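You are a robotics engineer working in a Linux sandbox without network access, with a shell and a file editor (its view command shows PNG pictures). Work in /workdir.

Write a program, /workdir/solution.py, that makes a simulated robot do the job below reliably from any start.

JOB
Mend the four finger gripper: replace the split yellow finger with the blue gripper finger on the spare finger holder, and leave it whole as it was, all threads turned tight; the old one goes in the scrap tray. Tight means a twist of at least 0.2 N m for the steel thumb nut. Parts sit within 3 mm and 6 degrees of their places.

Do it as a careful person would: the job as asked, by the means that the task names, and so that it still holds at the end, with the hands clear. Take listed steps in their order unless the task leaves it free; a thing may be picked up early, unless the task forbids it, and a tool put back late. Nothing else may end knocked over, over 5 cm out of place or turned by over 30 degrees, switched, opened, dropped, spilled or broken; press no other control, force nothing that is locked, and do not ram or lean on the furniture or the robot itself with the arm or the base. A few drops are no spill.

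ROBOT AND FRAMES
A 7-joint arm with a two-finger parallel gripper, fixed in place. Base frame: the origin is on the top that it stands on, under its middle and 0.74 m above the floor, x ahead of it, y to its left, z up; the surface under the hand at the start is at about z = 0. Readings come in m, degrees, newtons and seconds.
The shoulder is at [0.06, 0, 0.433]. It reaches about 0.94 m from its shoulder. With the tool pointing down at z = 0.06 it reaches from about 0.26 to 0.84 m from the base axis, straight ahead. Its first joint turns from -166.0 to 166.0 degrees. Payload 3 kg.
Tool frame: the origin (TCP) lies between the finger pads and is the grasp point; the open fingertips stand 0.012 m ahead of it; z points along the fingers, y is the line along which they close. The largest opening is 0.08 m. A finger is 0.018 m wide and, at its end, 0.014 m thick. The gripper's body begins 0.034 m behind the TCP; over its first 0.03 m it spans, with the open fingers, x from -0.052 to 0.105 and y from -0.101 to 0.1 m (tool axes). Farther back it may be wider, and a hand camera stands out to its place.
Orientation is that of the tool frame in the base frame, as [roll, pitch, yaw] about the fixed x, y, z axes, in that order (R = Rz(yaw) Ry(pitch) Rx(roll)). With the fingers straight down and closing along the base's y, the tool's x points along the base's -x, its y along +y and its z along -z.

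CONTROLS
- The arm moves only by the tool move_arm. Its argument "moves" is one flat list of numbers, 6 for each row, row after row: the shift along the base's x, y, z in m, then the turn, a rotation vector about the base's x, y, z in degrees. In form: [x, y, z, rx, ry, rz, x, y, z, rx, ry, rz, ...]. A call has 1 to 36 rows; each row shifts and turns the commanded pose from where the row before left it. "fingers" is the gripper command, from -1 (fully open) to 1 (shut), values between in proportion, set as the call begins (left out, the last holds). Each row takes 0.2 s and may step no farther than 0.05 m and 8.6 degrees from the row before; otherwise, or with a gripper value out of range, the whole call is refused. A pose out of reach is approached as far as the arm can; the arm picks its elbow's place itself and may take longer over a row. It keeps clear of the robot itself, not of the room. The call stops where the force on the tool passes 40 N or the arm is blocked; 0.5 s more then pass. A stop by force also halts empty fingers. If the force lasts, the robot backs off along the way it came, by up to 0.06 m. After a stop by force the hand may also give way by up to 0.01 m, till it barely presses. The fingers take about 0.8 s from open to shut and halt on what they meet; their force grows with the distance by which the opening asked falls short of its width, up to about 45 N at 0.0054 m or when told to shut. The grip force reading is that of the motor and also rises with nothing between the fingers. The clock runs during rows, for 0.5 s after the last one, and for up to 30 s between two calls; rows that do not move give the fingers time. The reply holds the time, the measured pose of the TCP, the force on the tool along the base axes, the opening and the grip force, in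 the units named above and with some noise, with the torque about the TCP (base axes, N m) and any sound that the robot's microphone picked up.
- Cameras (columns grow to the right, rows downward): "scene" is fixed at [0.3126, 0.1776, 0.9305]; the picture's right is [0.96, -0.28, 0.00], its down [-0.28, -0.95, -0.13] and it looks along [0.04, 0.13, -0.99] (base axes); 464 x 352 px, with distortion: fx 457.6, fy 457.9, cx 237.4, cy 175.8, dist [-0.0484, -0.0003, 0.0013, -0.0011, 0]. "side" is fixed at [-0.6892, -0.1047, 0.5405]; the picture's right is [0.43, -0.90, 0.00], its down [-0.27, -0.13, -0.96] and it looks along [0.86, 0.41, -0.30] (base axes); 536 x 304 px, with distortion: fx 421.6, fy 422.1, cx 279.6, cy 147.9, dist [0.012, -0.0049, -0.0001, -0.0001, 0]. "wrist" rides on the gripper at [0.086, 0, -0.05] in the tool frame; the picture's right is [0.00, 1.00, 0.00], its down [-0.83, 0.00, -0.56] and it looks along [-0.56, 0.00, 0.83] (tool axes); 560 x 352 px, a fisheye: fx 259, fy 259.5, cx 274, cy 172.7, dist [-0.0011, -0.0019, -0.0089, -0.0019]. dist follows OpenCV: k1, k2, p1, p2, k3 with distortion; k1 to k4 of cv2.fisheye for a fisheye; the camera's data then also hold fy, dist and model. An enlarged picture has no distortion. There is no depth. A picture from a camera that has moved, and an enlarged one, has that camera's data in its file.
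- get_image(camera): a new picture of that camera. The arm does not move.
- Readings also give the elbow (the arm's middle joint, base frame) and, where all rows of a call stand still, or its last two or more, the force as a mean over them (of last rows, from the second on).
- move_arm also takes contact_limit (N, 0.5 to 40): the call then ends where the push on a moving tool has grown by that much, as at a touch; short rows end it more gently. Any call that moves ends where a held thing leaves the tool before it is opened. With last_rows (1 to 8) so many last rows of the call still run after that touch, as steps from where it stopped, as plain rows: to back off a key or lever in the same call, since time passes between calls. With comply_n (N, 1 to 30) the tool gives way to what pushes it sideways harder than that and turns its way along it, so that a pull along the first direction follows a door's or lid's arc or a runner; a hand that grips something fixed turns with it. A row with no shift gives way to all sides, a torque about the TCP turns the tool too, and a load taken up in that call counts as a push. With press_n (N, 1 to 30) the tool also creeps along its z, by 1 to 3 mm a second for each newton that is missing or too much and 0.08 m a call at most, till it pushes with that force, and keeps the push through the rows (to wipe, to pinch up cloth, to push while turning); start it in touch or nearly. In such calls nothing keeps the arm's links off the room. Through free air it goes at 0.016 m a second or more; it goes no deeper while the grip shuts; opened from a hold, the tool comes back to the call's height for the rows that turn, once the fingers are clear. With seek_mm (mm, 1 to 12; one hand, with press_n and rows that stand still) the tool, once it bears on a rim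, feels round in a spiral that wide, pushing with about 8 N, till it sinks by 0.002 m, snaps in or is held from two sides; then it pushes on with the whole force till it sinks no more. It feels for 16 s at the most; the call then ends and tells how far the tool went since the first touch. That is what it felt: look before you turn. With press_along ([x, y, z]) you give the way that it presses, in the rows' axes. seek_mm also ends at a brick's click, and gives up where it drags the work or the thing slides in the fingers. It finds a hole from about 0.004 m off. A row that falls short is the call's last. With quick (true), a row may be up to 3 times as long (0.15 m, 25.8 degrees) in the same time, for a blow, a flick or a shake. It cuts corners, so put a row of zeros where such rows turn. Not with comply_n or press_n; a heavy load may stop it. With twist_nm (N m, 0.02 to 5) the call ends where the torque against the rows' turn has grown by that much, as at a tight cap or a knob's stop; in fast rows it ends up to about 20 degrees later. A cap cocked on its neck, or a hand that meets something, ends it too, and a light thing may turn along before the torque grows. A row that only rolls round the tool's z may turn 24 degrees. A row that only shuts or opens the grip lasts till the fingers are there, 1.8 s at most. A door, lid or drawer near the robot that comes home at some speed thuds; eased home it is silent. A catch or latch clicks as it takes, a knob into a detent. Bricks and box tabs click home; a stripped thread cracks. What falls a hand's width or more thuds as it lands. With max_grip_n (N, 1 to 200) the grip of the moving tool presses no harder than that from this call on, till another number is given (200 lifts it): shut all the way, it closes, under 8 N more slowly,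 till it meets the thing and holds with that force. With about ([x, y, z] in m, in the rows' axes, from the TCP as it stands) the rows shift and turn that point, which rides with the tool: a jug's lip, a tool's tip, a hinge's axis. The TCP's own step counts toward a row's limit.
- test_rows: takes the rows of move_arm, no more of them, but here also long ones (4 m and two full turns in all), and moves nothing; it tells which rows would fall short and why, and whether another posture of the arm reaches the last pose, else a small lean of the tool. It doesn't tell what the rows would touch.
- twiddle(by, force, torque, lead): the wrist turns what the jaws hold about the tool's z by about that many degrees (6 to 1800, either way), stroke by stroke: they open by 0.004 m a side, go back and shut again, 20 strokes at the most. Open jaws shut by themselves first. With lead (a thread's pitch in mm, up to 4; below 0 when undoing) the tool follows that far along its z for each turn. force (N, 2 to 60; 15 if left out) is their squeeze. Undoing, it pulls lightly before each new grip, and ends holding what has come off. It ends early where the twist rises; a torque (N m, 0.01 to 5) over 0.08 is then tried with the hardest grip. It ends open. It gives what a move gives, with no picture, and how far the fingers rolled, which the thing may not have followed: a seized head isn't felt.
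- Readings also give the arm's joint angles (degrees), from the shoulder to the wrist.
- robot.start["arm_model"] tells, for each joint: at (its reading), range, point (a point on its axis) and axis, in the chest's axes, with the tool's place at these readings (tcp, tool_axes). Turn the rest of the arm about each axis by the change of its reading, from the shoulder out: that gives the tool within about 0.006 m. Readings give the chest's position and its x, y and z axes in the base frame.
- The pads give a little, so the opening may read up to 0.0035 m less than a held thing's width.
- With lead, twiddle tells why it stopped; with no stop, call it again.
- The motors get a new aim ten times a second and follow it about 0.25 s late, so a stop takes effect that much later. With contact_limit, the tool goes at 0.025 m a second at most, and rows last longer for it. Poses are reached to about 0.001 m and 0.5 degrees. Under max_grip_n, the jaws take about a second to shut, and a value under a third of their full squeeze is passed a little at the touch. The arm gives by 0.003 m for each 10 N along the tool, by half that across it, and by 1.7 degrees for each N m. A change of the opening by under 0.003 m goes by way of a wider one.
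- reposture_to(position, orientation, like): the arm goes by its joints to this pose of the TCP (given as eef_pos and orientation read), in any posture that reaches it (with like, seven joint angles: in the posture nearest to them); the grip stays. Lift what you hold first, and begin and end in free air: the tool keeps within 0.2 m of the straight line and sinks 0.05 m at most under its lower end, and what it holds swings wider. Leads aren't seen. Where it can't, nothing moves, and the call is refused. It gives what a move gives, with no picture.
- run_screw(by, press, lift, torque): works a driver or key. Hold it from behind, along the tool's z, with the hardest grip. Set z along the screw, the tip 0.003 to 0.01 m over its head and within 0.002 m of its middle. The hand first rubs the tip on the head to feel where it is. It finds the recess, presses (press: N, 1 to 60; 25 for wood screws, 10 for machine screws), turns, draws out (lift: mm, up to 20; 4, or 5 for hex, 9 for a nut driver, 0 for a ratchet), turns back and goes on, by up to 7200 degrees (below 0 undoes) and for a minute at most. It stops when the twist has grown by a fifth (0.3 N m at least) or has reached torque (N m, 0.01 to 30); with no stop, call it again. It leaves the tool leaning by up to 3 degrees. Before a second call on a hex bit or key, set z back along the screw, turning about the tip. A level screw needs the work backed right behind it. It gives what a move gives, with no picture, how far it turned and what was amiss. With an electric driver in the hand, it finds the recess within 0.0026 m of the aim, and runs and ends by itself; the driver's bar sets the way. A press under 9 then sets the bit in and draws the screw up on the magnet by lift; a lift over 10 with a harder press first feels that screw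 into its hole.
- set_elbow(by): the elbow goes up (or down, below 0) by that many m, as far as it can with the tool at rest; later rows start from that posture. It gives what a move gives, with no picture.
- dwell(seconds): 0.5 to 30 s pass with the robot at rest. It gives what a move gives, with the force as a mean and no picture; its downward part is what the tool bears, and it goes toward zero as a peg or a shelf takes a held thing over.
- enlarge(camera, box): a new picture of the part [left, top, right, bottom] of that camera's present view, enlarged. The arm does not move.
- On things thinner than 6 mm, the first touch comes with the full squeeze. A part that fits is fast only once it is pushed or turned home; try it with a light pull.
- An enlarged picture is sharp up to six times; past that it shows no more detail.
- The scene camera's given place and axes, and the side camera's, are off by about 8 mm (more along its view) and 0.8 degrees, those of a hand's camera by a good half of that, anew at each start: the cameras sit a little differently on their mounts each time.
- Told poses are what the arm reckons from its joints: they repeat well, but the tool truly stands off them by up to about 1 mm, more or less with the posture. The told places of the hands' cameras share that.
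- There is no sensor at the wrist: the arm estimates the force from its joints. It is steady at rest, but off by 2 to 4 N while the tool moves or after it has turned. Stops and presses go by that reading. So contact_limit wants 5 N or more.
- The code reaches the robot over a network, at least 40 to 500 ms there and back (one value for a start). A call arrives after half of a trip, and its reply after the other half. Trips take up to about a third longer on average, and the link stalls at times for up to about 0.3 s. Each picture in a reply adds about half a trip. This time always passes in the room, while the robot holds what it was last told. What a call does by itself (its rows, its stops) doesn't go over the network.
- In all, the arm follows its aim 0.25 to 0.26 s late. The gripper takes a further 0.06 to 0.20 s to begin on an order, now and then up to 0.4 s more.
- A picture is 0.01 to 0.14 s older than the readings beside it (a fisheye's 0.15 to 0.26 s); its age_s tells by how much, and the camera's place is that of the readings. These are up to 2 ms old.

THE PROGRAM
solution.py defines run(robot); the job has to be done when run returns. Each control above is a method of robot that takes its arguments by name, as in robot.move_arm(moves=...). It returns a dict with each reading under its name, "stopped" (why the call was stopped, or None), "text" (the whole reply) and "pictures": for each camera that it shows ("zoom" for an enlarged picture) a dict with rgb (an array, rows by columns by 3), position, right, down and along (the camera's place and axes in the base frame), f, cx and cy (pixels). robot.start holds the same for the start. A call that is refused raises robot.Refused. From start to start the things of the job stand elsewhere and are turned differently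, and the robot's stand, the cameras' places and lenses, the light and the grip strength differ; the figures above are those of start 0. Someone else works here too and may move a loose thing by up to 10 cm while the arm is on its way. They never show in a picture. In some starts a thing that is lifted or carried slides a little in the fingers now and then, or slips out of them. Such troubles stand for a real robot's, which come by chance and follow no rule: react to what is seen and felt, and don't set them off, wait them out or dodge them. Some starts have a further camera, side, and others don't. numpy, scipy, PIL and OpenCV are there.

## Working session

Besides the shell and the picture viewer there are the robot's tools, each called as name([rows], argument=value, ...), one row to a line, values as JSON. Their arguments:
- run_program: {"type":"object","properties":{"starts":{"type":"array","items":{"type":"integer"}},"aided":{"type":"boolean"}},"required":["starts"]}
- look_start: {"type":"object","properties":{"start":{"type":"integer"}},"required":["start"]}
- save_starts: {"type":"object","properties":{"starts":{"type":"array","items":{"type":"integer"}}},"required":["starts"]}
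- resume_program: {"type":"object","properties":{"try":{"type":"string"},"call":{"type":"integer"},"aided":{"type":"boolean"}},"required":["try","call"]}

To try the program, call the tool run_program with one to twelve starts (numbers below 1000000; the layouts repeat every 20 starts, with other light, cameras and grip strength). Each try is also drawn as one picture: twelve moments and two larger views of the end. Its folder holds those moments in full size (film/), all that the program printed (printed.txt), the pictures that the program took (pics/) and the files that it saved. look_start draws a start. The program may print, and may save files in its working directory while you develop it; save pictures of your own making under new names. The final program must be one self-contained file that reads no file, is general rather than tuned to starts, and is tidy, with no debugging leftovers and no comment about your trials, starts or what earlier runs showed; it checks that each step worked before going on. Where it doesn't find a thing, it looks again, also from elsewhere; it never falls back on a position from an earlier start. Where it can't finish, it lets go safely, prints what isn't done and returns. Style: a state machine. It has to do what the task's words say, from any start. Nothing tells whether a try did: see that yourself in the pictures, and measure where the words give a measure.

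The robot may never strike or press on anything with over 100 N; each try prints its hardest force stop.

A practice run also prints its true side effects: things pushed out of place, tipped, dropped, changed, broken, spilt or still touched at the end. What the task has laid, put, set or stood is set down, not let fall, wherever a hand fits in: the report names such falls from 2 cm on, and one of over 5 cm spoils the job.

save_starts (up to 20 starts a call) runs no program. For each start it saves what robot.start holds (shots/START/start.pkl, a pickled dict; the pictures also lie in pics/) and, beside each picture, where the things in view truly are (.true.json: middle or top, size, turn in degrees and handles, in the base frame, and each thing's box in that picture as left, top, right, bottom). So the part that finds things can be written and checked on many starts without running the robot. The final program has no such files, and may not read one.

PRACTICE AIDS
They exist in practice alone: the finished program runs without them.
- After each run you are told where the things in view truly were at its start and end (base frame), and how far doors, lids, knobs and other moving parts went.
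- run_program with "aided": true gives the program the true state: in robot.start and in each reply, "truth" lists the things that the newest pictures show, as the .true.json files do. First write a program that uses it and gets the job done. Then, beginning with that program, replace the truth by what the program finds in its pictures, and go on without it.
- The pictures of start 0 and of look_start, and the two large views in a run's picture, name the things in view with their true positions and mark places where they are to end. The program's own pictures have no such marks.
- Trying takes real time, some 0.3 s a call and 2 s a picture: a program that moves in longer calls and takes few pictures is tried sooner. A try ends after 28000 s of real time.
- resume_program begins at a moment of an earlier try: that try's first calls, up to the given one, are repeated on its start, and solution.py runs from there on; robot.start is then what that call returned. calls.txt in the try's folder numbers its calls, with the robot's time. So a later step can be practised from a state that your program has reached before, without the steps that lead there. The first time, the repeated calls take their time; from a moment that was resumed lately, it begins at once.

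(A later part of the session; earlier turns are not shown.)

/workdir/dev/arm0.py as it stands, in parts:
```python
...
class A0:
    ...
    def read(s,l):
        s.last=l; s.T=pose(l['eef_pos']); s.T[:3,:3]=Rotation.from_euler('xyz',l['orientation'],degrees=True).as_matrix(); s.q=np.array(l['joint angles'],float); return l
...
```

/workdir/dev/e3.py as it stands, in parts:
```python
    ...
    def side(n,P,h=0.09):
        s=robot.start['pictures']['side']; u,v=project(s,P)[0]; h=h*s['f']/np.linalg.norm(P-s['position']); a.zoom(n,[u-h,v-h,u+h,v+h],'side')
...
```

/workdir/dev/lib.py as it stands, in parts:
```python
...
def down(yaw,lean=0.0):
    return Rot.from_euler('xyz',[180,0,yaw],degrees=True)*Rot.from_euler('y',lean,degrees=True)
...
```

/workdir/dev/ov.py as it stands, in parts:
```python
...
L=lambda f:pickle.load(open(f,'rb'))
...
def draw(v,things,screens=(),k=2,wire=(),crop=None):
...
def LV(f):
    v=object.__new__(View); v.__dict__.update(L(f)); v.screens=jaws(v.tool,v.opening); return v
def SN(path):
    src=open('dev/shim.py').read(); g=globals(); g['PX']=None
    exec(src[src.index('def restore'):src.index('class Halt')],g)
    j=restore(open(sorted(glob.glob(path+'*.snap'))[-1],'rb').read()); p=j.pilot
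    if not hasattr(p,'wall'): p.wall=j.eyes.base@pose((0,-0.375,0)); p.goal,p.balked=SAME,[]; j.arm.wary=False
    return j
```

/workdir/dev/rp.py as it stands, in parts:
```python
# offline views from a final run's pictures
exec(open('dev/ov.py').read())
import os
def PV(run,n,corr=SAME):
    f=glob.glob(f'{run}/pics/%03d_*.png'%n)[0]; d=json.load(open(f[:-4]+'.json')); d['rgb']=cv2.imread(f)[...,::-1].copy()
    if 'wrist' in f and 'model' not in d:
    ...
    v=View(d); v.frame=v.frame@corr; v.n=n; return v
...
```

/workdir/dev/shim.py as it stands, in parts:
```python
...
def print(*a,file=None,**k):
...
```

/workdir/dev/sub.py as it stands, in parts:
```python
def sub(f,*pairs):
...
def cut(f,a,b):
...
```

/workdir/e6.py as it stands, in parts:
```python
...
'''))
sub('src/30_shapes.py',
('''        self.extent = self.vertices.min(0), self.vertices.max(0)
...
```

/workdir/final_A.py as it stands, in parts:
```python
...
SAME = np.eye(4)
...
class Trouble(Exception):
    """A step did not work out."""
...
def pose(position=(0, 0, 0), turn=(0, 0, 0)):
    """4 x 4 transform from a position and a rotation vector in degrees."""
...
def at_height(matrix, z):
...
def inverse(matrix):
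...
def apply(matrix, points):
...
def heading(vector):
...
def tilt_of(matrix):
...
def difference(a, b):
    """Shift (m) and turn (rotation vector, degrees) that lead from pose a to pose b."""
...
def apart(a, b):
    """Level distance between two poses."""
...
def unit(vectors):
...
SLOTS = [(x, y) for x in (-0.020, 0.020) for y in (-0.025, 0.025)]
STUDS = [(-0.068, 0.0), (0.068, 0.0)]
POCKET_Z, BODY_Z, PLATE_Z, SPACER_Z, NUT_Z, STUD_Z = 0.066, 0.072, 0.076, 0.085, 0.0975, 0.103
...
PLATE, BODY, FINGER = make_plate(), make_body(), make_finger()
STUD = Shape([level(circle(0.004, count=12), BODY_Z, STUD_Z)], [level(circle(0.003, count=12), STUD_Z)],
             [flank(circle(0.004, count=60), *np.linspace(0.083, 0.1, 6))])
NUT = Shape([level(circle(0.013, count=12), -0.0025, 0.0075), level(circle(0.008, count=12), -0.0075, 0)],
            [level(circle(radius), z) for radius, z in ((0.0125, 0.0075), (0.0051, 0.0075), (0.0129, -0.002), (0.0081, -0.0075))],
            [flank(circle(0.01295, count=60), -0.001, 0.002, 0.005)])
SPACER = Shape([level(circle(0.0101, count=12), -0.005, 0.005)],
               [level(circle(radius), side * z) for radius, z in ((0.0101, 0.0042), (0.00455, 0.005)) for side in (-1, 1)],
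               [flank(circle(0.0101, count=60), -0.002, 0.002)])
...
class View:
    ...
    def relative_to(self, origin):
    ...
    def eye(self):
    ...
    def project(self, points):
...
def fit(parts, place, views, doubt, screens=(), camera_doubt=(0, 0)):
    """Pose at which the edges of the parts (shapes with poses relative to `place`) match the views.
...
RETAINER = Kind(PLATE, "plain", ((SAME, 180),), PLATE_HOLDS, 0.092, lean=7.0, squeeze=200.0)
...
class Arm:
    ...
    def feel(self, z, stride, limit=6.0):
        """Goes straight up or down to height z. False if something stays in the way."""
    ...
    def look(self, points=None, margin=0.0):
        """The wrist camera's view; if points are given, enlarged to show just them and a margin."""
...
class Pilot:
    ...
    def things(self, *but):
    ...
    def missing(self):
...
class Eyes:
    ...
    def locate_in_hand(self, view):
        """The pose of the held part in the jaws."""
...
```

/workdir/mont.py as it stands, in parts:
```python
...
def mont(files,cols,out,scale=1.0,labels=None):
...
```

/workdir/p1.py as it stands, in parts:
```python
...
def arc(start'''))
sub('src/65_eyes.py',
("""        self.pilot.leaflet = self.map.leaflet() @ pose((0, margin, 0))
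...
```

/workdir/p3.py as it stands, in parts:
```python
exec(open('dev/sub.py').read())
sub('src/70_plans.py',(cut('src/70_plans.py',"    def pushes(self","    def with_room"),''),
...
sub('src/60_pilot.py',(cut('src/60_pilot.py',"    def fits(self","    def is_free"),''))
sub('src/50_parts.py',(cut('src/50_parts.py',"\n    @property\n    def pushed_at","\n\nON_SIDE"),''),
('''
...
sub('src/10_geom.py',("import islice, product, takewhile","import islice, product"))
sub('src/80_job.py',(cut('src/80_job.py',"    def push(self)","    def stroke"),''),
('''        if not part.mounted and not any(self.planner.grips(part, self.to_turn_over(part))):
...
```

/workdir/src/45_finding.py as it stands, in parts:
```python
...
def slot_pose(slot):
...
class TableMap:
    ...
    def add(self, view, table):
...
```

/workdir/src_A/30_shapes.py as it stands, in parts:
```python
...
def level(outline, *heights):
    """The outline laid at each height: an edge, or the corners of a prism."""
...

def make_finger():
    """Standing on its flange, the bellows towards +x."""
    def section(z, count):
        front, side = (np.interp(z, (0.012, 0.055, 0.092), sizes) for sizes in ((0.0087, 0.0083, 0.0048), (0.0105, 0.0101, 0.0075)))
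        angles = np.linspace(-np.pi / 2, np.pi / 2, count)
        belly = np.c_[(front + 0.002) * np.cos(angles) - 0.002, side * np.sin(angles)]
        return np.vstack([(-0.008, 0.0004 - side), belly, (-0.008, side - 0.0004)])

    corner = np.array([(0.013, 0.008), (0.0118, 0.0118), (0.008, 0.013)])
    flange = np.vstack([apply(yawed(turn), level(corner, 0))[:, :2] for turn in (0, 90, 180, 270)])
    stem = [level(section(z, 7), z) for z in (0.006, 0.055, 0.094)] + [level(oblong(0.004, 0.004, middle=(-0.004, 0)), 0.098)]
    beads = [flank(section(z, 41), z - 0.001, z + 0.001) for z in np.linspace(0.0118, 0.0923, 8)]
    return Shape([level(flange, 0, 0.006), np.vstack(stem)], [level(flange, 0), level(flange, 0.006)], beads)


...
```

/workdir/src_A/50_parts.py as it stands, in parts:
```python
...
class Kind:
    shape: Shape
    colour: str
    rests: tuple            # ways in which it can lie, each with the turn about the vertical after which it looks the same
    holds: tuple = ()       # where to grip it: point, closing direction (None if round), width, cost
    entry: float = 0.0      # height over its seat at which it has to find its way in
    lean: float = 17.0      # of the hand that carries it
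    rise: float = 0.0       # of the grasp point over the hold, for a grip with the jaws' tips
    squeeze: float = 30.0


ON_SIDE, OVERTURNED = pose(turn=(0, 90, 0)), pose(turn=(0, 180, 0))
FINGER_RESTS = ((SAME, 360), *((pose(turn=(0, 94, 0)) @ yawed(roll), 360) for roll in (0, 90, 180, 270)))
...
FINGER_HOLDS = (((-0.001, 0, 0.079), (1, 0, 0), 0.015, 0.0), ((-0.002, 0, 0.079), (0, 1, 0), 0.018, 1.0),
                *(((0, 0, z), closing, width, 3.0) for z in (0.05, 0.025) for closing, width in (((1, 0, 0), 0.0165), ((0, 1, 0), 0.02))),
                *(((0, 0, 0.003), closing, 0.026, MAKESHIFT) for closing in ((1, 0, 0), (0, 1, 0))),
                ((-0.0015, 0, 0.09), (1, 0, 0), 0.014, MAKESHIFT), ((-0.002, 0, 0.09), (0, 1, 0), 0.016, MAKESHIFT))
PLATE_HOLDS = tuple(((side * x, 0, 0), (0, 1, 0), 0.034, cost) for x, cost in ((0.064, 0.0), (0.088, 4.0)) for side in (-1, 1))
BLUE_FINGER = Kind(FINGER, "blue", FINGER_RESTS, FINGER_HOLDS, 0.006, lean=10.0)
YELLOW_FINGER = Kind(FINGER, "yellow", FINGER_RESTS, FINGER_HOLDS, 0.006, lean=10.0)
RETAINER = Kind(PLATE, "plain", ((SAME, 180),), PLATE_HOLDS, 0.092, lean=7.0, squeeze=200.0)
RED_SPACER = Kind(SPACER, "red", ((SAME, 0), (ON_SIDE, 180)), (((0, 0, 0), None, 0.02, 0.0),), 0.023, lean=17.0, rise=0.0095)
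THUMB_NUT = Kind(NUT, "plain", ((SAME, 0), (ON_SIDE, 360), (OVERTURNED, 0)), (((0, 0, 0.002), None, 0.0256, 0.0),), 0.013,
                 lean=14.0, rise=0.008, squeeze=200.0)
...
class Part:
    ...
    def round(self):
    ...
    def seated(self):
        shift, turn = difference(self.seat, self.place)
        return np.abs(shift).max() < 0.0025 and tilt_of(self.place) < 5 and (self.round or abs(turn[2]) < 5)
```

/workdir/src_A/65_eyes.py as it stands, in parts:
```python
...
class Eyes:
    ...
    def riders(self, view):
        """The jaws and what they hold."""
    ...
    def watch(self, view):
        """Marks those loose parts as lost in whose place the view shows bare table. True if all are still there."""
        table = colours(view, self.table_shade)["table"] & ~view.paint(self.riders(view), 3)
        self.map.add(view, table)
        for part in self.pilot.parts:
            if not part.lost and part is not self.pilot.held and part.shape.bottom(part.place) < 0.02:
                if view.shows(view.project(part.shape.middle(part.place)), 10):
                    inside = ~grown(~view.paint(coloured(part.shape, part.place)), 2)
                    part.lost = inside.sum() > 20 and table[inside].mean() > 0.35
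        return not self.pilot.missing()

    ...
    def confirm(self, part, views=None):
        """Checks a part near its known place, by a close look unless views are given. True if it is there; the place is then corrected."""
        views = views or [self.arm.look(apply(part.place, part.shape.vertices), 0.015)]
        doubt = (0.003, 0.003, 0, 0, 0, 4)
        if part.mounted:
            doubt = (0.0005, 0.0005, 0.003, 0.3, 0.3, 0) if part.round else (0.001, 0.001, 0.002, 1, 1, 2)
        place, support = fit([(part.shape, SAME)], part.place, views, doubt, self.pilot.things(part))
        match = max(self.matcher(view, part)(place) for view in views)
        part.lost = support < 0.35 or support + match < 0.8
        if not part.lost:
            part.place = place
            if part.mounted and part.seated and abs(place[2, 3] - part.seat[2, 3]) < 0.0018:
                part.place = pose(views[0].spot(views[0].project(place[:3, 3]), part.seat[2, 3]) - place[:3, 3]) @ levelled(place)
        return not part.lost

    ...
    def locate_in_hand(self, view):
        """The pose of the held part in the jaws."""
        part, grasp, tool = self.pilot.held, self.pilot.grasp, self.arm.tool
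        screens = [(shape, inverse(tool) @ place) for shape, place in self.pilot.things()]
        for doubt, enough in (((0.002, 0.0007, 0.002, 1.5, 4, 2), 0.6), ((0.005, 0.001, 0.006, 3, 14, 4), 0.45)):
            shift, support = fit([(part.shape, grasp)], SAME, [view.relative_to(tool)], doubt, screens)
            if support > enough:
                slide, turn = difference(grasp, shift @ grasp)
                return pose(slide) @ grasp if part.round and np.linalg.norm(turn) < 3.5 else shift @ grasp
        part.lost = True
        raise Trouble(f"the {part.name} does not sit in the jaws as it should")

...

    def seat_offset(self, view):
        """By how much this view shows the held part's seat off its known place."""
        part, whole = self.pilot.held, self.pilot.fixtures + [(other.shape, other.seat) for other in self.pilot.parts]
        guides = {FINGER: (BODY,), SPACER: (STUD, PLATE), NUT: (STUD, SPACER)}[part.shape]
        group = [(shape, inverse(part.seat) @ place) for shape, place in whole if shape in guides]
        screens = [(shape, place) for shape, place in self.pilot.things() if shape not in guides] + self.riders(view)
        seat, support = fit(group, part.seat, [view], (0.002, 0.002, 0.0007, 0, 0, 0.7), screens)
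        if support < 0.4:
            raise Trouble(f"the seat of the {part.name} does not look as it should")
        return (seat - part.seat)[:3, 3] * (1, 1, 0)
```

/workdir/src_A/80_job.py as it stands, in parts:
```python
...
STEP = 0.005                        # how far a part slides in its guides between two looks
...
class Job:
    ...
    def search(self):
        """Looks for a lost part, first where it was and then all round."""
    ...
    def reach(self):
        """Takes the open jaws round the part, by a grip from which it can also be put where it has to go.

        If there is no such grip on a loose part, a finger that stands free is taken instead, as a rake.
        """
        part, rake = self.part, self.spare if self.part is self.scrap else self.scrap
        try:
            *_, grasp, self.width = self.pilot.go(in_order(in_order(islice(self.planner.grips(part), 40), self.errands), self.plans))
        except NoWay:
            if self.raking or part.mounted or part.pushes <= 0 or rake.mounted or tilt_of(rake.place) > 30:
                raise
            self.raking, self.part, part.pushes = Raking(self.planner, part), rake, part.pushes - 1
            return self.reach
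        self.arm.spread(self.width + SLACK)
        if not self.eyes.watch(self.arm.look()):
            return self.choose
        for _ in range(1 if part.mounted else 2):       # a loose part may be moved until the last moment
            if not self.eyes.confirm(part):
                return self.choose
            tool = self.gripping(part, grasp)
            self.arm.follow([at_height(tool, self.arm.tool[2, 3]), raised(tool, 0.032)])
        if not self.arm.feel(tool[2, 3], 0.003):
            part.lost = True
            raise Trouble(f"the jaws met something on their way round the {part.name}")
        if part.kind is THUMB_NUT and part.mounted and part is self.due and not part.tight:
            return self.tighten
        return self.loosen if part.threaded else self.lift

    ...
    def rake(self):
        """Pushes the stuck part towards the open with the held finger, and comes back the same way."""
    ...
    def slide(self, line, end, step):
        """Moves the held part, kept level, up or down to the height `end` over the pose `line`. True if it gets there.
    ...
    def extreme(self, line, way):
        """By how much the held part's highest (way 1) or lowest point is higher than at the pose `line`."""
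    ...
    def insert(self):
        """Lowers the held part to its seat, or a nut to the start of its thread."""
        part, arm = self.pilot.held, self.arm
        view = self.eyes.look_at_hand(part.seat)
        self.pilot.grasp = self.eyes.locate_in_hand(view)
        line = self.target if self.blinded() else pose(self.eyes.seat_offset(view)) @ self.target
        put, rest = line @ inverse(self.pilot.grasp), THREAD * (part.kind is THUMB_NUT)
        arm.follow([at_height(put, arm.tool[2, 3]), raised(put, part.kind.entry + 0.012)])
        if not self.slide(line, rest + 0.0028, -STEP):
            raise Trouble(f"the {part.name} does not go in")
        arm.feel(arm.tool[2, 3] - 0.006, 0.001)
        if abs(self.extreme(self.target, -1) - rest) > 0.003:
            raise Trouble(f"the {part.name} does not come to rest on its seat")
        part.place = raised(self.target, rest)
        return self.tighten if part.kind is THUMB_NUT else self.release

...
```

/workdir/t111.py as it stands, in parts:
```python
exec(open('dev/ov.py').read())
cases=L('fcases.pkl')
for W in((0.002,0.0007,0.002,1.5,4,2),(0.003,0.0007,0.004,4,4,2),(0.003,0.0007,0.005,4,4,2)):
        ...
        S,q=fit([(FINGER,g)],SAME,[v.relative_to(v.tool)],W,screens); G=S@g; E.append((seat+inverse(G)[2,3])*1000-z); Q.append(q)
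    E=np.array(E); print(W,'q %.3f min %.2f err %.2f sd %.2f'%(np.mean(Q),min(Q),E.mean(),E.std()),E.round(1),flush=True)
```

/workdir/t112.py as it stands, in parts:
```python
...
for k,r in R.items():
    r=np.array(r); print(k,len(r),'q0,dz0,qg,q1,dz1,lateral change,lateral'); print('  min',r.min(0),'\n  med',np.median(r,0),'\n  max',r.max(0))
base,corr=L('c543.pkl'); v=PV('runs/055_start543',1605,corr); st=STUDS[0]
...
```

```bash
cd /workdir && python3 - <<'E'
exec(open('dev/sub.py').read())
sub('src/50_parts.py',
('''    squeeze: float = 30.0
''','''    squeeze: float = 30.0
    play: tuple = (0.002, 0.0007, 0.002, 1.5, 4, 2)     # how far it may sit off its grip, along and about the tool's axes
    leeway: float = 0.003   # by how much it may seem to be off its seat's height when it touches down there
'''),
('''BLUE_FINGER = Kind(FINGER, "blue", FINGER_RESTS, FINGER_HOLDS, 0.006, lean=10.0)
YELLOW_FINGER = Kind(FINGER, "yellow", FINGER_RESTS, FINGER_HOLDS, 0.006, lean=10.0)
''','''BLUE_FINGER = Kind(FINGER, "blue", FINGER_RESTS, FINGER_HOLDS, 0.006, lean=10.0, play=(0.003, 0.0007, 0.004, 4, 4, 2), leeway=0.005)
YELLOW_FINGER = replace(BLUE_FINGER, colour="yellow")
'''),
('''        shift, turn = difference(self.seat, self.place)
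        return np.abs(shift).max() < 0.0025 and tilt_of(self.place) < 5 and (self.round or abs(turn[2]) < 5)
''','''        """Level and all the way down. The arm's own errors may show it a little to the side."""
        if not self.mounted:
            return False
        shift, turn = difference(self.seat, self.place)
        return np.abs(shift[:2]).max() < 0.004 and shift[2] < 0.003 and tilt_of(self.place) < 5 and (self.round or abs(turn[2]) < 5)
'''))
sub('src/65_eyes.py',
('''table[inside].mean() > 0.35
''','''table[inside].mean() > (0.65 if part.kind is THUMB_NUT else 0.35)
'''),
('''        doubt = (0.003, 0.003, 0, 0, 0, 4)
        if part.mounted:
            doubt = (0.0005, 0.0005, 0.003, 0.3, 0.3, 0) if part.round else (0.001, 0.001, 0.002, 1, 1, 2)
        place, support = fit([(part.shape, SAME)], part.place, views, doubt, self.pilot.things(part))
''','''        place, doubt = part.place, (0.003, 0.003, 0, 0, 0, 4)
        if part.mounted:
            doubt = (0.0005, 0.0005, 0.003, 0.3, 0.3, 0) if part.round else (0.001, 0.001, 0.002, 1, 1, 2)
        if part.mounted and part.round and apart(place, part.seat) < 0.004:     # only its stud tells its height from a shift
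            seat, support = self.seen_seat(part, views[0], (STUD, PLATE))
            place = at_height(pose(seat[:3, 3] - place[:3, 3]) @ place, place[2, 3]) if support > 0.55 else place
        place, support = fit([(part.shape, SAME)], place, views, doubt, self.pilot.things(part))
'''),
('''            if part.mounted and part.seated and abs(place[2, 3] - part.seat[2, 3]) < 0.0018:
''','''            if part.seated and place[2, 3] < part.seat[2, 3] + 0.0018:
'''),
('''(((0.002, 0.0007, 0.002, 1.5, 4, 2), 0.6), ((0.005, 0.001, 0.006, 3, 14, 4), 0.45)):
''','''((part.kind.play, 0.6), (np.add(part.kind.play, (0.003, 0.0003, 0.004, 1.5, 10, 2)), 0.45)):
'''),
(cut('src/65_eyes.py','    def seat_offset','        if support < 0.4:'),
'''    def seen_seat(self, part, view, guides):
        """Where the view shows the part's seat, by the shapes that are its guides, and the share of their edges that was found."""
        whole = self.pilot.fixtures + [(other.shape, other.seat) for other in self.pilot.parts]
        group = [(shape, inverse(part.seat) @ place) for shape, place in whole if shape in guides]
        screens = [(shape, place) for shape, place in self.pilot.things() if shape not in guides] + self.riders(view)
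        return fit(group, part.seat, [view], (0.002, 0.002, 0.0007, 0, 0, 0.7), screens)

    def seat_offset(self, view):
        """By how much this view shows the held part's seat off its known place."""
        part = self.pilot.held
        seat, support = self.seen_seat(part, view, {FINGER: (BODY,), SPACER: (STUD, PLATE), NUT: (STUD, SPACER)}[part.shape])
'''))
sub('src/80_job.py',
('''tilt_of(rake.place) > 30:
                raise
''','''tilt_of(rake.place) > 30:
                part.lost = True        # a new look may show it otherwise
                raise
'''),
('''        if not self.eyes.watch(self.arm.look()):
            return self.choose
        for _ in range(1 if part.mounted else 2):       # a loose part may be moved until the last moment
            if not self.eyes.confirm(part):
                return self.choose
''','''        if not self.eyes.watch(self.arm.look()) and self.pilot.missing() != [part]:
            return self.choose
        for _ in range(1 if part.mounted else 2):       # a loose part may be moved until the last moment
            if not self.eyes.confirm(part):
                raise Trouble(f"the {part.name} is not seen where it was")
'''),
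('''        if not self.slide(line, rest + 0.0028, -STEP):''','''        if not self.slide(line, rest + part.kind.leeway - 0.0002, -STEP):'''),
('''        arm.feel(arm.tool[2, 3] - 0.006, 0.001)
        if abs(self.extreme(self.target, -1) - rest) > 0.003:''','''        arm.feel(arm.tool[2, 3] - part.kind.leeway - 0.003, 0.001)
        if abs(self.extreme(self.target, -1) - rest) > part.kind.leeway:'''))
E
python3 build.py; python3 - <<'E'
import glob,re,numpy as np
for f in sorted(glob.glob('runs/052_*/log.txt'))+sorted(glob.glob('runs/048*/log.txt')):
    s=open(f).read(); a=s.rfind('insert spare'); b=s.rfind('insert retainer')
    if a<0 or b<0: continue
    o=re.search(r'fit seat_offset \[.*?\] q [\d.]+ \[(.*?)\]',s[a:]); r=s.find('release retainer',b); c=re.search(r'fit confirm \[.*?\] q [\d.]+ \[(.*?)\]',s[r:])
    t=re.search(r'-> \[(.*?)\]',s[b:]); sp=re.search(r'insert far spacer -> \[(.*?)\]',s[b:]); sn=re.search(r'insert near spacer -> \[(.*?)\]',s[b:])
    if not(o and c and sp and sn): continue
    A=lambda m:np.array(m[1].split(),float)[:2]
    learnt=A(t)-(A(sp)+A(sn))/2
    print(f[5:17],'finger seat',A(o),'plate seen',(A(c)+learnt).round(1),'learnt',learnt.round(1),'touches',s[b:r].count('touch'),'swings',s[a:b].count('swing'))
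E
```

```text
unused names []
unused members []
longest line 148
052_start520 finger seat [-0.6  0.2] plate seen [-0.4 -0.1] learnt [ 0.1 -0.1] touches 2 swings 0
052_start523 finger seat [ 0.4 -0.7] plate seen [-0.4  0.2] learnt [-0.2  0.4] touches 2 swings 0
052_start524 finger seat [ 0.3 -0. ] plate seen [-0.1  0.3] learnt [-0.1  0.4] touches 2 swings 0
052_start525 finger seat [ 0.5 -0.4] plate seen [-0.5  0.1] learnt [-0.2  0.3] touches 2 swings 0
052_start528 finger seat [ 0.7 -0.3] plate seen [0.4 0.2] learnt [-0.1  0.3] touches 1 swings 0
052_start529 finger seat [-0.3  0. ] plate seen [0.2 0.1] learnt [-0.   0.1] touches 1 swings 0
052_start530 finger seat [0.2 0.2] plate seen [0.1 0.5] learnt [0.  0.1] touches 1 swings 3
052_start531 finger seat [-0.4  0.3] plate seen [0.3 0.6] learnt [-0.   0.3] touches 2 swings 0
052_start532 finger seat [-0.   0.2] plate seen [0.2 0.2] learnt [-0.3  0. ] touches 2 swings 0
052_start533 finger seat [-0.7 -0.4] plate seen [-0.7  1.1] learnt [-0.3  0.4] touches 2 swings 0
052_start534 finger seat [-0.1 -0.5] plate seen [-0.4  0.3] learnt [-0.4  0.3] touches 1 swings 3
048_start320 finger seat [0.3 0.2] plate seen [-0.2  0.5] learnt [-0.2  0.1] touches 1 swings 0
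048_start321 finger seat [-0.2 -0. ] plate seen [-0.1  0.4] learnt [0.1 0.3] touches 2 swings 0
048_start322 finger seat [ 0.3 -0.2] plate seen [-0.4  0.5] learnt [-0.4  0.4] touches 2 swings 0
048_start326 finger seat [-0.1 -1. ] plate seen [-0.2  0.1] learnt [-0.2 -0.2] touches 1 swings 0
048_start327 finger seat [-0.3  0.4] plate seen [-0.5  0.1] learnt [-0.1  0.3] touches 1 swings 0
048_start328 finger seat [ 0.7 -0.6] plate seen [-0.2 -0.8] learnt [-0.3  0.3] touches 3 swings 0
048_start334 finger seat [-0.4  0.3] plate seen [0.1 0.4] learnt [0.2 0.2] touches 2 swings 0
048_start335 finger seat [-0.2 -0. ] plate seen [0.2 0.1] learnt [-0.   0.1] touches 2 swings 3
048_start336 finger seat [-0.2  0.3] plate seen [-0.4  0.7] learnt [-0.7  0.4] touches 1 swings 0
048_start337 finger seat [ 0.7 -0.7] plate seen [-0.7  0.4] learnt [-0.7  0.6] touches 2 swings 0
048_start338 finger seat [-0.5  0.2] plate seen [-0.1 -0.1] learnt [-0.1  0. ] touches 1 swings 0
```

```bash
cd /workdir && cat > t113.py <<'E'
exec(open('dev/rp.py').read())
run='runs/055_start543'; base,corr=L('c543.pkl')
ns=sorted(int(os.path.basename(f).split('_')[0]) for f in glob.glob(f'{run}/pics/*.png'))
fing=[(FINGER,base@slot_pose(s)) for s in SLOTS]; studs=[(STUD,base@pose((*s,0))) for s in STUDS]
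for n in ns:
    if not(20<n<890 or n>1505): continue
    v=PV(run,n,corr); c=apply(base,(0,0,0.08))
    if np.linalg.norm(v.eye-c)>0.3 or v.eye[2]<0.17: continue
    plate=n<450 or n>1000
    g=[(PLATE,pose((0,0,PLATE_Z)))] if plate else [(BODY,SAME)]
    G,q=fit(g,base,[v],(0.002,0.002,0.0007,0,0,0.5),fing+studs)
    if q>0.6: print(n,'q %.2f'%q,((G-base)[:3,3]*1000).round(1),'eye',v.eye.round(3),'right heading %.0f'%heading(v.frame[:3,0]))
E
python3 t113.py; awk '$4=="reposture_to"{printf "%s ",$1}' runs/055_start543/calls.txt
```

```text
24 q 0.87 [-0.2  0.3  0.3] eye [0.338 0.216 0.309] right heading 123
28 q 0.84 [-0.2  0.  -0.1] eye [0.428 0.125 0.269] right heading -133
32 q 0.94 [ 0.  -0.3 -0. ] eye [0.312 0.162 0.302] right heading 157
36 q 0.83 [ 0.1 -0.1 -0.3] eye [0.25  0.282 0.28 ] right heading 53
48 q 0.93 [0.7 0.5 0.6] eye [0.293 0.077 0.265] right heading 123
52 q 0.94 [-0.4 -1.4  0.7] eye [0.525 0.226 0.209] right heading -57
57 q 0.86 [ 0.3 -0.2  0. ] eye [0.331 0.214 0.236] right heading 135
58 q 0.91 [0.6 0.6 0. ] eye [0.331 0.214 0.236] right heading 135
187 q 0.87 [-0.2 -0.4  1.1] eye [0.447 0.243 0.216] right heading 169
218 q 0.90 [0.7 3.3 0.1] eye [0.342 0.217 0.236] right heading -45
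219 q 0.87 [ 0.7  2.5 -0.4] eye [0.342 0.217 0.236] right heading -45
353 q 0.62 [-2.1  1.2  0.3] eye [0.338 0.214 0.229] right heading -45
354 q 0.74 [-2.3  0.2 -0. ] eye [0.338 0.214 0.229] right heading -45
373 q 0.90 [0.6 1.1 0.1] eye [0.252 0.14  0.266] right heading 126
376 q 0.85 [-0.9  0.4  0.8] eye [0.479 0.155 0.223] right heading -94
401 q 0.84 [1.7 3.2 0.2] eye [0.339 0.214 0.23 ] right heading -45
402 q 0.85 [ 1.4  2.3 -0.2] eye [0.339 0.214 0.23 ] right heading -45
411 q 0.90 [-0.   0.9  0.7] eye [0.446 0.306 0.218] right heading 45
425 q 0.90 [0.1 0.9 0.4] eye [0.334 0.216 0.228] right heading 135
426 q 0.91 [0.6 1.9 0.4] eye [0.334 0.216 0.228] right heading 135
435 q 0.95 [0.2 0.9 0.5] eye [0.356 0.341 0.217] right heading 105
449 q 0.90 [0.1 0.8 0.3] eye [0.322 0.206 0.206] right heading 135
494 q 0.99 [0.2 0.6 0.5] eye [0.266 0.345 0.225] right heading 135
506 q 1.00 [-0.6  0.5  0.9] eye [0.238 0.296 0.279] right heading 148
509 q 1.00 [ 0.  -0.7  0.6] eye [0.425 0.308 0.237] right heading -106
512 q 0.98 [ 0.2 -0.5  0.8] eye [0.338 0.199 0.32 ] right heading -177
515 q 0.98 [ 0.2 -0.6  0.7] eye [0.338 0.199 0.32 ] right heading -177
519 q 0.91 [-0.3 -0.2  0.3] eye [0.247 0.165 0.269] right heading 135
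520 q 0.96 [-0.3  0.6  0.3] eye [0.247 0.165 0.269] right heading 135
597 q 0.89 [3.7 0.1 0.6] eye [0.351 0.263 0.285] right heading -45
630 q 0.96 [-0.8  0.8  0.7] eye [0.265 0.182 0.332] right heading 132
652 q 0.99 [-0.1 -1.8  0.3] eye [0.224 0.379 0.247] right heading 27
678 q 0.94 [-0.  -2.5 -0.1] eye [0.249 0.166 0.272] right heading 134
679 q 0.93 [ 0.2 -1.7 -0.5] eye [0.249 0.166 0.272] right heading 134
687 q 0.90 [ 0.3 -2.  -0.1] eye [0.247 0.165 0.27 ] right heading 135
771 q 0.90 [ 0.3 -1.8 -0.1] eye [0.248 0.163 0.27 ] right heading 136
858 q 0.88 [ 0.1 -1.6 -0.1] eye [0.249 0.159 0.271] right heading 136
873 q 0.95 [ 0.2 -1.5 -0.4] eye [0.25  0.156 0.28 ] right heading 136
877 q 0.99 [ 1.1 -1.3  0.5] eye [0.263 0.345 0.201] right heading 136
1509 q 0.91 [ 1.  -1.8 -0.2] eye [0.323 0.202 0.214] right heading 135
1513 q 0.90 [ 0.6 -2.   0.4] eye [0.371 0.311 0.216] right heading 135
1525 q 0.72 [ 0.6 -1.  -0.3] eye [0.334 0.216 0.217] right heading 135
1542 q 0.88 [ 0.7 -0.9 -0.2] eye [0.335 0.216 0.237] right heading 135
1575 q 0.90 [0.4 1.  0.7] eye [0.444 0.304 0.216] right heading 45
1587 q 0.72 [-1.6 -1.2 -0. ] eye [0.339 0.214 0.219] right heading -45
1605 q 0.87 [ 1.2  1.8 -0.3] eye [0.339 0.214 0.237] right heading -45
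165 166 167 168 169 170 171 172 173 174 175 176 177 178 311 312 313 314 315 316 317 318 319 320 321 332 333 334 335 336 337 338 339 340 341 342 343 344 345 346 347 348 349 350 489 490 491 492 493 494 495 496 497 498 499 500 501 517 518 519 520 521 522 523 524 525 526 527 528 529 530 531 532 533 534 535 536 537 538 539 540 541 558 559 560 561 562 563 564 565 566 567 568 569 570 578 579 580 581 582 583 584 585 586 587 588 589 590 591 592 593 594 599 600 601 602 603 604 605 606 607 608 609 610 611 612 613 614 615 616 617 618 619 1492 1493 1494 1495 1496 1497 1498 1499 1500 1501 1502 1503 
```

```bash
cd /workdir && cat > t114.py <<'E'
exec(open('dev/ov.py').read())
import re,collections
R=collections.defaultdict(list); k=int(sys.argv[1])
for run in (sorted(glob.glob('runs/052_*'))+sorted(glob.glob('runs/054_*')))[k::2]:
    st=None
    for l in open(run+'/log.txt'):
        m=re.search(r'\[(\d+) t\d+ cpu\d+\] (\w+) ([a-z ]*)',l)
        if m: st=(int(m[1]),m[2],m[3].strip()); first=True
        m=re.search(r'fit (confirm|locate_in_hand) \[(\d+)\] q ([\d.]+)',l)
        if m and first and (m[1],st[1]) in(('confirm','release'),('confirm','reach'),('locate_in_hand','set_down'),('locate_in_hand','insert')):
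            first=False
            try: j=SN(run+'/s%04d_%s'%st[:2])
            except Exception as e: continue
            p=j.part; v=LV(run+'/v%04d.pkl'%int(m[2])); j.arm.tool=v.tool
            if m[1]=='confirm':
                j.pilot.held=None; was=p.seated
                if not p.mounted: continue
                ok=j.eyes.confirm(p,[v]); R[st[1:]].append((ok,was,p.seated,(p.place-p.seat)[2,3]*1000))
            else:
                try: g=j.eyes.locate_in_hand(v); s,t=difference(j.pilot.grasp,g); R[st[1:]].append((1,np.linalg.norm(s)*1000,s[2]*1000,np.linalg.norm(t)))
                except Trouble as e: print(run,st,e,m[3])
                if st[1]=='insert' and p.kind is not RETAINER: j.eyes.seat_offset(v)
np.set_printoptions(precision=1)
for k,r in R.items(): r=np.array(r,float); print(k,len(r),r.min(0),r.max(0))
E
python3 t114.py 0 > o1.txt 2>&1 & python3 t114.py 1 > o2.txt 2>&1; wait; cat o1.txt o2.txt
```

```text
('reach', 'far thumb nut') 6 [1. 1. 1. 0.] [1. 1. 1. 0.]
('set_down', 'far thumb nut') 6 [ 1.   0.3 -0.7  0. ] [1.  0.8 0.2 0. ]
('reach', 'near thumb nut') 6 [1. 1. 1. 0.] [1. 1. 1. 0.]
('set_down', 'near thumb nut') 6 [ 1.   0.5 -0.7  0. ] [1.  1.3 0.2 0. ]
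('reach', 'near spacer') 6 [1. 1. 1. 0.] [1. 1. 1. 0.]
('set_down', 'near spacer') 6 [ 1.   0.5 -0.5  0. ] [1.  1.7 1.3 0. ]
('reach', 'far spacer') 6 [ 1.  1.  1. -0.] [1. 1. 1. 0.]
('set_down', 'far spacer') 6 [ 1.   0.3 -0.3  0. ] [1.  1.8 1.2 0. ]
('reach', 'retainer plate') 6 [ 1.  1.  1. -0.] [1. 1. 1. 0.]
('set_down', 'retainer plate') 6 [ 1.  0. -0.  0.] [1.  0.1 0.  0.2]
('reach', 'split yellow finger') 6 [ 1.  1.  1. -0.] [1. 1. 1. 0.]
('set_down', 'split yellow finger') 7 [ 1.   2.3 -2.9  1.2] [1.  6.6 3.7 4.7]
('insert', 'spare blue finger') 13 [ 1.   0.4 -1.9  0.2] [1.  4.6 2.  3. ]
('set_down', 'spare blue finger') 3 [ 1.   1.  -0.9  0.5] [1.  2.1 0.5 1.8]
('release', 'spare blue finger') 7 [ 1.  1.  1. -0.] [1.  1.  1.  1.9]
('insert', 'retainer plate') 7 [ 1.   0.1 -0.9  0.1] [ 1.   1.3 -0.   0.4]
('release', 'retainer plate') 7 [ 1.  1.  1. -0.] [1. 1. 1. 0.]
('insert', 'far spacer') 7 [ 1.   0.3 -0.6  0. ] [1.  1.  0.1 0. ]
('release', 'far spacer') 7 [ 1.  1.  1. -0.] [1. 1. 1. 0.]
('insert', 'near spacer') 7 [ 1.   0.2 -1.2  0. ] [1.  3.8 3.6 0. ]
('release', 'near spacer') 7 [ 1.  1.  1. -0.] [1. 1. 1. 0.]
('insert', 'near thumb nut') 7 [ 1.   0.4 -1.   0. ] [ 1.   1.4 -0.1  0. ]
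('release', 'near thumb nut') 7 [1. 1. 1. 0.] [1. 1. 1. 0.]
('insert', 'far thumb nut') 7 [ 1.   0.5 -1.1  0. ] [ 1.   1.5 -0.4  0. ]
('release', 'far thumb nut') 7 [ 1.  1.  1. -0.] [1. 1. 1. 0.]
('reach', 'far thumb nut') 6 [ 1.  1.  1. -0.] [1. 1. 1. 0.]
('set_down', 'far thumb nut') 6 [ 1.   0.5 -1.3  0. ] [1.  1.3 0.1 0. ]
('reach', 'near thumb nut') 6 [ 1.  1.  1. -0.] [1. 1. 1. 0.]
('set_down', 'near thumb nut') 6 [ 1.   0.4 -1.   0. ] [1.  1.1 0.  0. ]
('reach', 'near spacer') 6 [ 1.  1.  1. -0.] [1. 1. 1. 0.]
('set_down', 'near spacer') 6 [ 1.   0.3 -0.5  0. ] [1.  1.2 1.  0. ]
('reach', 'far spacer') 6 [ 1.  1.  1. -0.] [1. 1. 1. 0.]
('set_down', 'far spacer') 6 [ 1.   0.4 -0.6  0. ] [1.  1.4 1.3 0. ]
('reach', 'retainer plate') 6 [ 1.  1.  1. -0.] [1. 1. 1. 0.]
('set_down', 'retainer plate') 6 [ 1.   0.  -0.1  0.1] [1.  0.2 0.  0.2]
('reach', 'split yellow finger') 6 [1. 1. 1. 0.] [1.  1.  1.  2.1]
('set_down', 'split yellow finger') 5 [ 1.   1.7 -3.5  0.6] [ 1.   4.3 -1.3  1.5]
('insert', 'spare blue finger') 6 [ 1.   1.6 -1.9  0.8] [1.  4.6 1.6 3.1]
('release', 'spare blue finger') 5 [1. 1. 1. 0.] [1. 1. 1. 2.]
('insert', 'retainer plate') 5 [ 1.   0.2 -0.6  0.1] [1.  6.1 6.  5.4]
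('release', 'retainer plate') 5 [1. 1. 1. 0.] [1. 1. 1. 0.]
('insert', 'far spacer') 5 [ 1.   0.2 -0.4  0. ] [1. 1. 0. 0.]
('release', 'far spacer') 5 [ 1.  1.  1. -0.] [1. 1. 1. 0.]
('insert', 'near spacer') 5 [ 1.   0.4 -0.7  0. ] [ 1.   1.  -0.3  0. ]
('release', 'near spacer') 5 [ 1.  1.  1. -0.] [1. 1. 1. 0.]
('insert', 'near thumb nut') 5 [ 1.   0.6 -0.6  0. ] [ 1.   1.2 -0.4  0. ]
('release', 'near thumb nut') 5 [ 1.  1.  1. -0.] [1. 1. 1. 0.]
('insert', 'far thumb nut') 5 [ 1.   0.8 -1.   0. ] [ 1.   1.5 -0.6  0. ]
('release', 'far thumb nut') 5 [ 1.  1.  1. -0.] [1. 1. 1. 0.]
```

```bash
cd /workdir && cat > t115.py <<'E'
exec(open('dev/ov.py').read())
cases=L('fcases.pkl'); src=open('src/30_shapes.py').read(); src=src[src.index('def make_finger'):src.index('PORT =')]
for a,b in [((0.0131,0.0119),(0.0131,0.012)),((0.01315,0.012),(0.0132,0.012))][int(sys.argv[1])]:
    exec(src.replace('(0.013, 0.008), (0.0118, 0.0118), (0.008, 0.013)',f'({a},0.008),({b},{b}),(0.008,{a})')); F=make_finger(); E=[];Q=[]
    for run,g,v,screens,z,seat in cases:
        S,q=fit([(F,g)],SAME,[v.relative_to(v.tool)],BLUE_FINGER.play,screens); G=S@g; E.append((seat+inverse(G)[2,3])*1000-z); Q.append(q)
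    E=np.array(E); print(a,b,'q %.3f min %.2f err %.2f sd %.2f'%(np.mean(Q),min(Q),E.mean(),E.std()),E.min().round(1),E.max().round(1),flush=True)
    if b==0.012 and a==0.0132:
        ims=[]
        for run,g,v,screens,z,seat in cases[1:5]:
            S,q=fit([(F,g)],SAME,[v.relative_to(v.tool)],BLUE_FINGER.play,screens); G=v.tool@S@g
            c=v.project(G[:3,3]); im=draw(v,[(F,G)],k=4); x,y=(4*c).astype(int); ims.append(im[max(0,y-280):y+280,x-280:x+280])
        mont(ims,2,'v/c.png')
E
python3 t115.py 0 & python3 t115.py 1; wait
```

```text
0.01315 0.012 q 0.861 min 0.77 err -0.74 sd 0.47 -1.9 0.2
0.0131 0.0119 q 0.848 min 0.76 err -1.30 sd 0.46 -2.3 -0.3
0.0132 0.012 q 0.877 min 0.79 err -0.36 sd 0.50 -1.5 0.5
0.0131 0.012 q 0.850 min 0.76 err -1.11 sd 0.43 -2.2 -0.3
```

View /workdir/v/c.png

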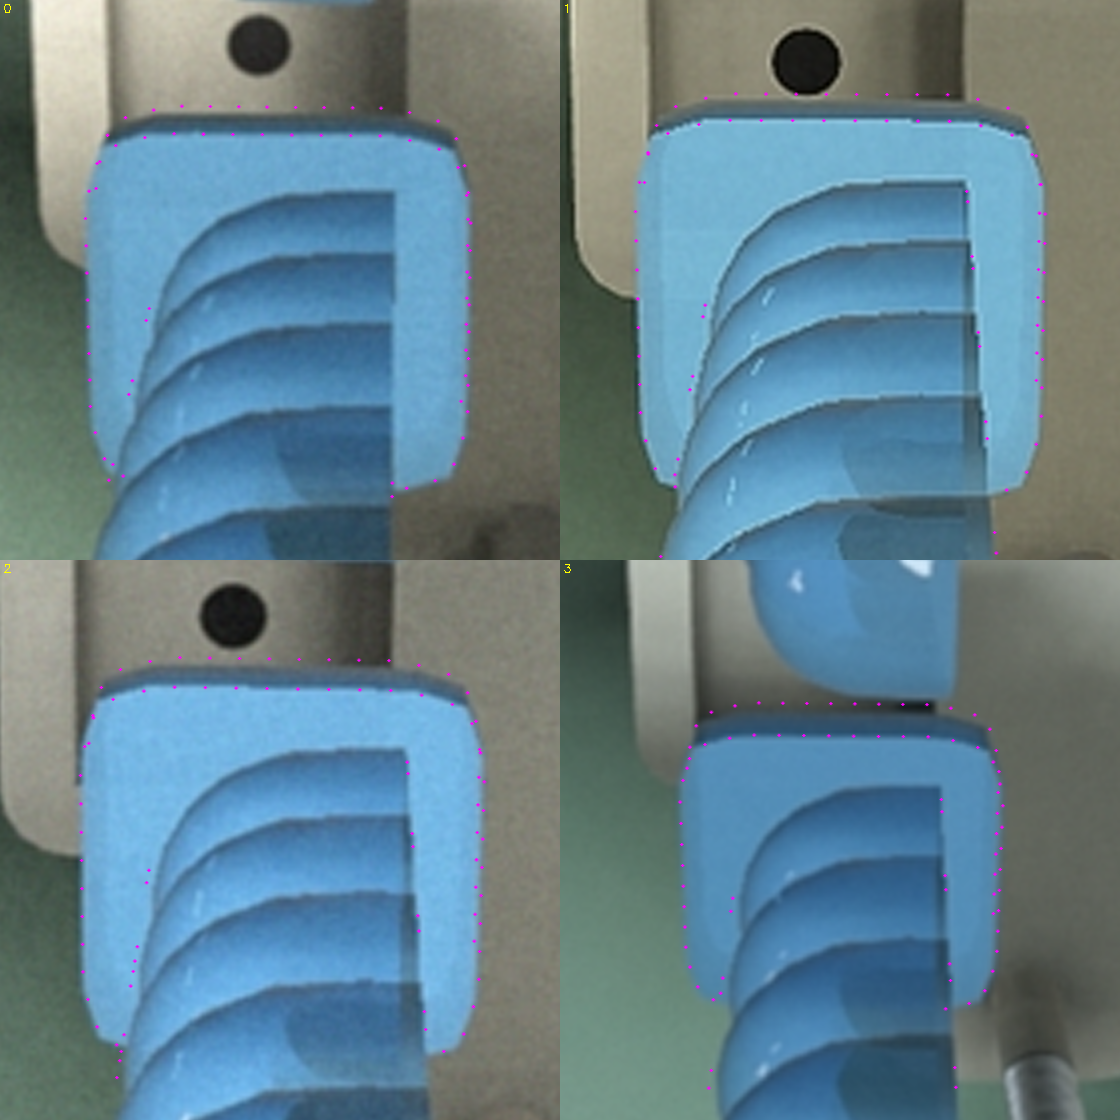

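```bash
cd /workdir && cat > t115.py <<'E'
exec(open('dev/ov.py').read())
cases=L('fcases.pkl'); src=open('src/30_shapes.py').read(); src=src[src.index('def make_finger'):src.index('PORT =')]
S0=[fit([(FINGER,g)],SAME,[v.relative_to(v.tool)],(0.002,0.0007,0.002,1.5,4,2),screens)[0]@g for run,g,v,screens,z,seat in cases]
for a,b,h in [((0.0132,0.012,0),(0.0132,0.012,0.002)),((0.01315,0.012,0.002),(0.0132,0.012,0.0025))][int(sys.argv[1])]:
    exec(src.replace('(0.013, 0.008), (0.0118, 0.0118), (0.008, 0.013)',f'({a},0.008),({b},{b}),(0.008,{a})').replace('[level(flange, 0), ',f'[level(flange, {h}), ')); F=make_finger(); E=[];Q=[];D=[]
    for (run,g,v,screens,z,seat),G0 in zip(cases,S0):
        S,q=fit([(F,g)],SAME,[v.relative_to(v.tool)],BLUE_FINGER.play,screens); G=S@g; E.append((seat+inverse(G)[2,3])*1000-z); Q.append(q)
        d=(v.tool@G-v.tool@G0)[:3,3]; D.append(d[:2]@unit(v.tool[:2,0])*1000)
    E=np.array(E); print(a,b,h,'q %.3f min %.2f err %.2f sd %.2f'%(np.mean(Q),min(Q),E.mean(),E.std()),E.min().round(1),E.max().round(1),'lateral change',np.percentile(D,[10,50,90]).round(2),flush=True)
E
python3 t115.py 0 & python3 t115.py 1; wait
python3 - <<'E'
import glob,re,numpy as np
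# where the finger really sat when it had touched down, against where it was aimed
for f in sorted(glob.glob('/workdir/runs/052_*/log.txt'))[:12]:
    s=open(f).read(); a=s.rfind('insert spare'); b=s.find('release spare',a)
    print(f[-12:-8],re.findall(r'touch \d+ at \[(.*?)\] for ([\d.]+)',s[a:b])[:4])
E
```

```text
0.01315 0.012 0.002 q 0.912 min 0.77 err -1.43 sd 0.60 -3.8 -0.7 lateral change [-0.7  -0.18  0.28]
0.0132 0.012 0 q 0.877 min 0.79 err -0.36 sd 0.50 -1.5 0.5 lateral change [-1.43 -0.87 -0.69]
0.0132 0.012 0.0025 q 0.923 min 0.79 err -1.19 sd 0.48 -2.9 -0.5 lateral change [-0.72 -0.24  0.25]
0.0132 0.012 0.002 q 0.925 min 0.75 err -1.06 sd 0.40 -2.2 -0.5 lateral change [-0.82 -0.35  0.11]
t520 [('233.1 289.9 146.3', '141.3')]
t523 [('302.8 216.6 145.4', '140.5'), ('302.7 216.5 145.4', '139.4')]
t524 [('304.9 218.8 145.7', '141.8'), ('304.8 218.8 145.7', '139.7')]
t525 [('269.7 324.1 147.2', '142.7'), ('269.6 324.  147.2', '141.2')]
t528 [('340.3 324.8 145.6', '141.8'), ('340.4 324.8 145.7', '139.6')]
t529 [('305.  359.9 145.4', '142.4'), ('305.1 359.9 145.4', '139.4')]
t530 [('305.4 290.8 145.9', '142.7'), ('305.5 290.8 145.9', '139.9')]
t531 [('305.  219.  148.8', '144.0'), ('305.1 219.1 148.8', '142.8')]
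t532 [('305.9 219.1 145.1', '142.0'), ('305.9 219.1 145.1', '139.1')]
t533 [('304.7 288.5 156. ', '152.1'), ('304.6 288.5 156. ', '150.0')]
t534 [('305.1 218.9 147.3', '141.5')]
t539 []
```

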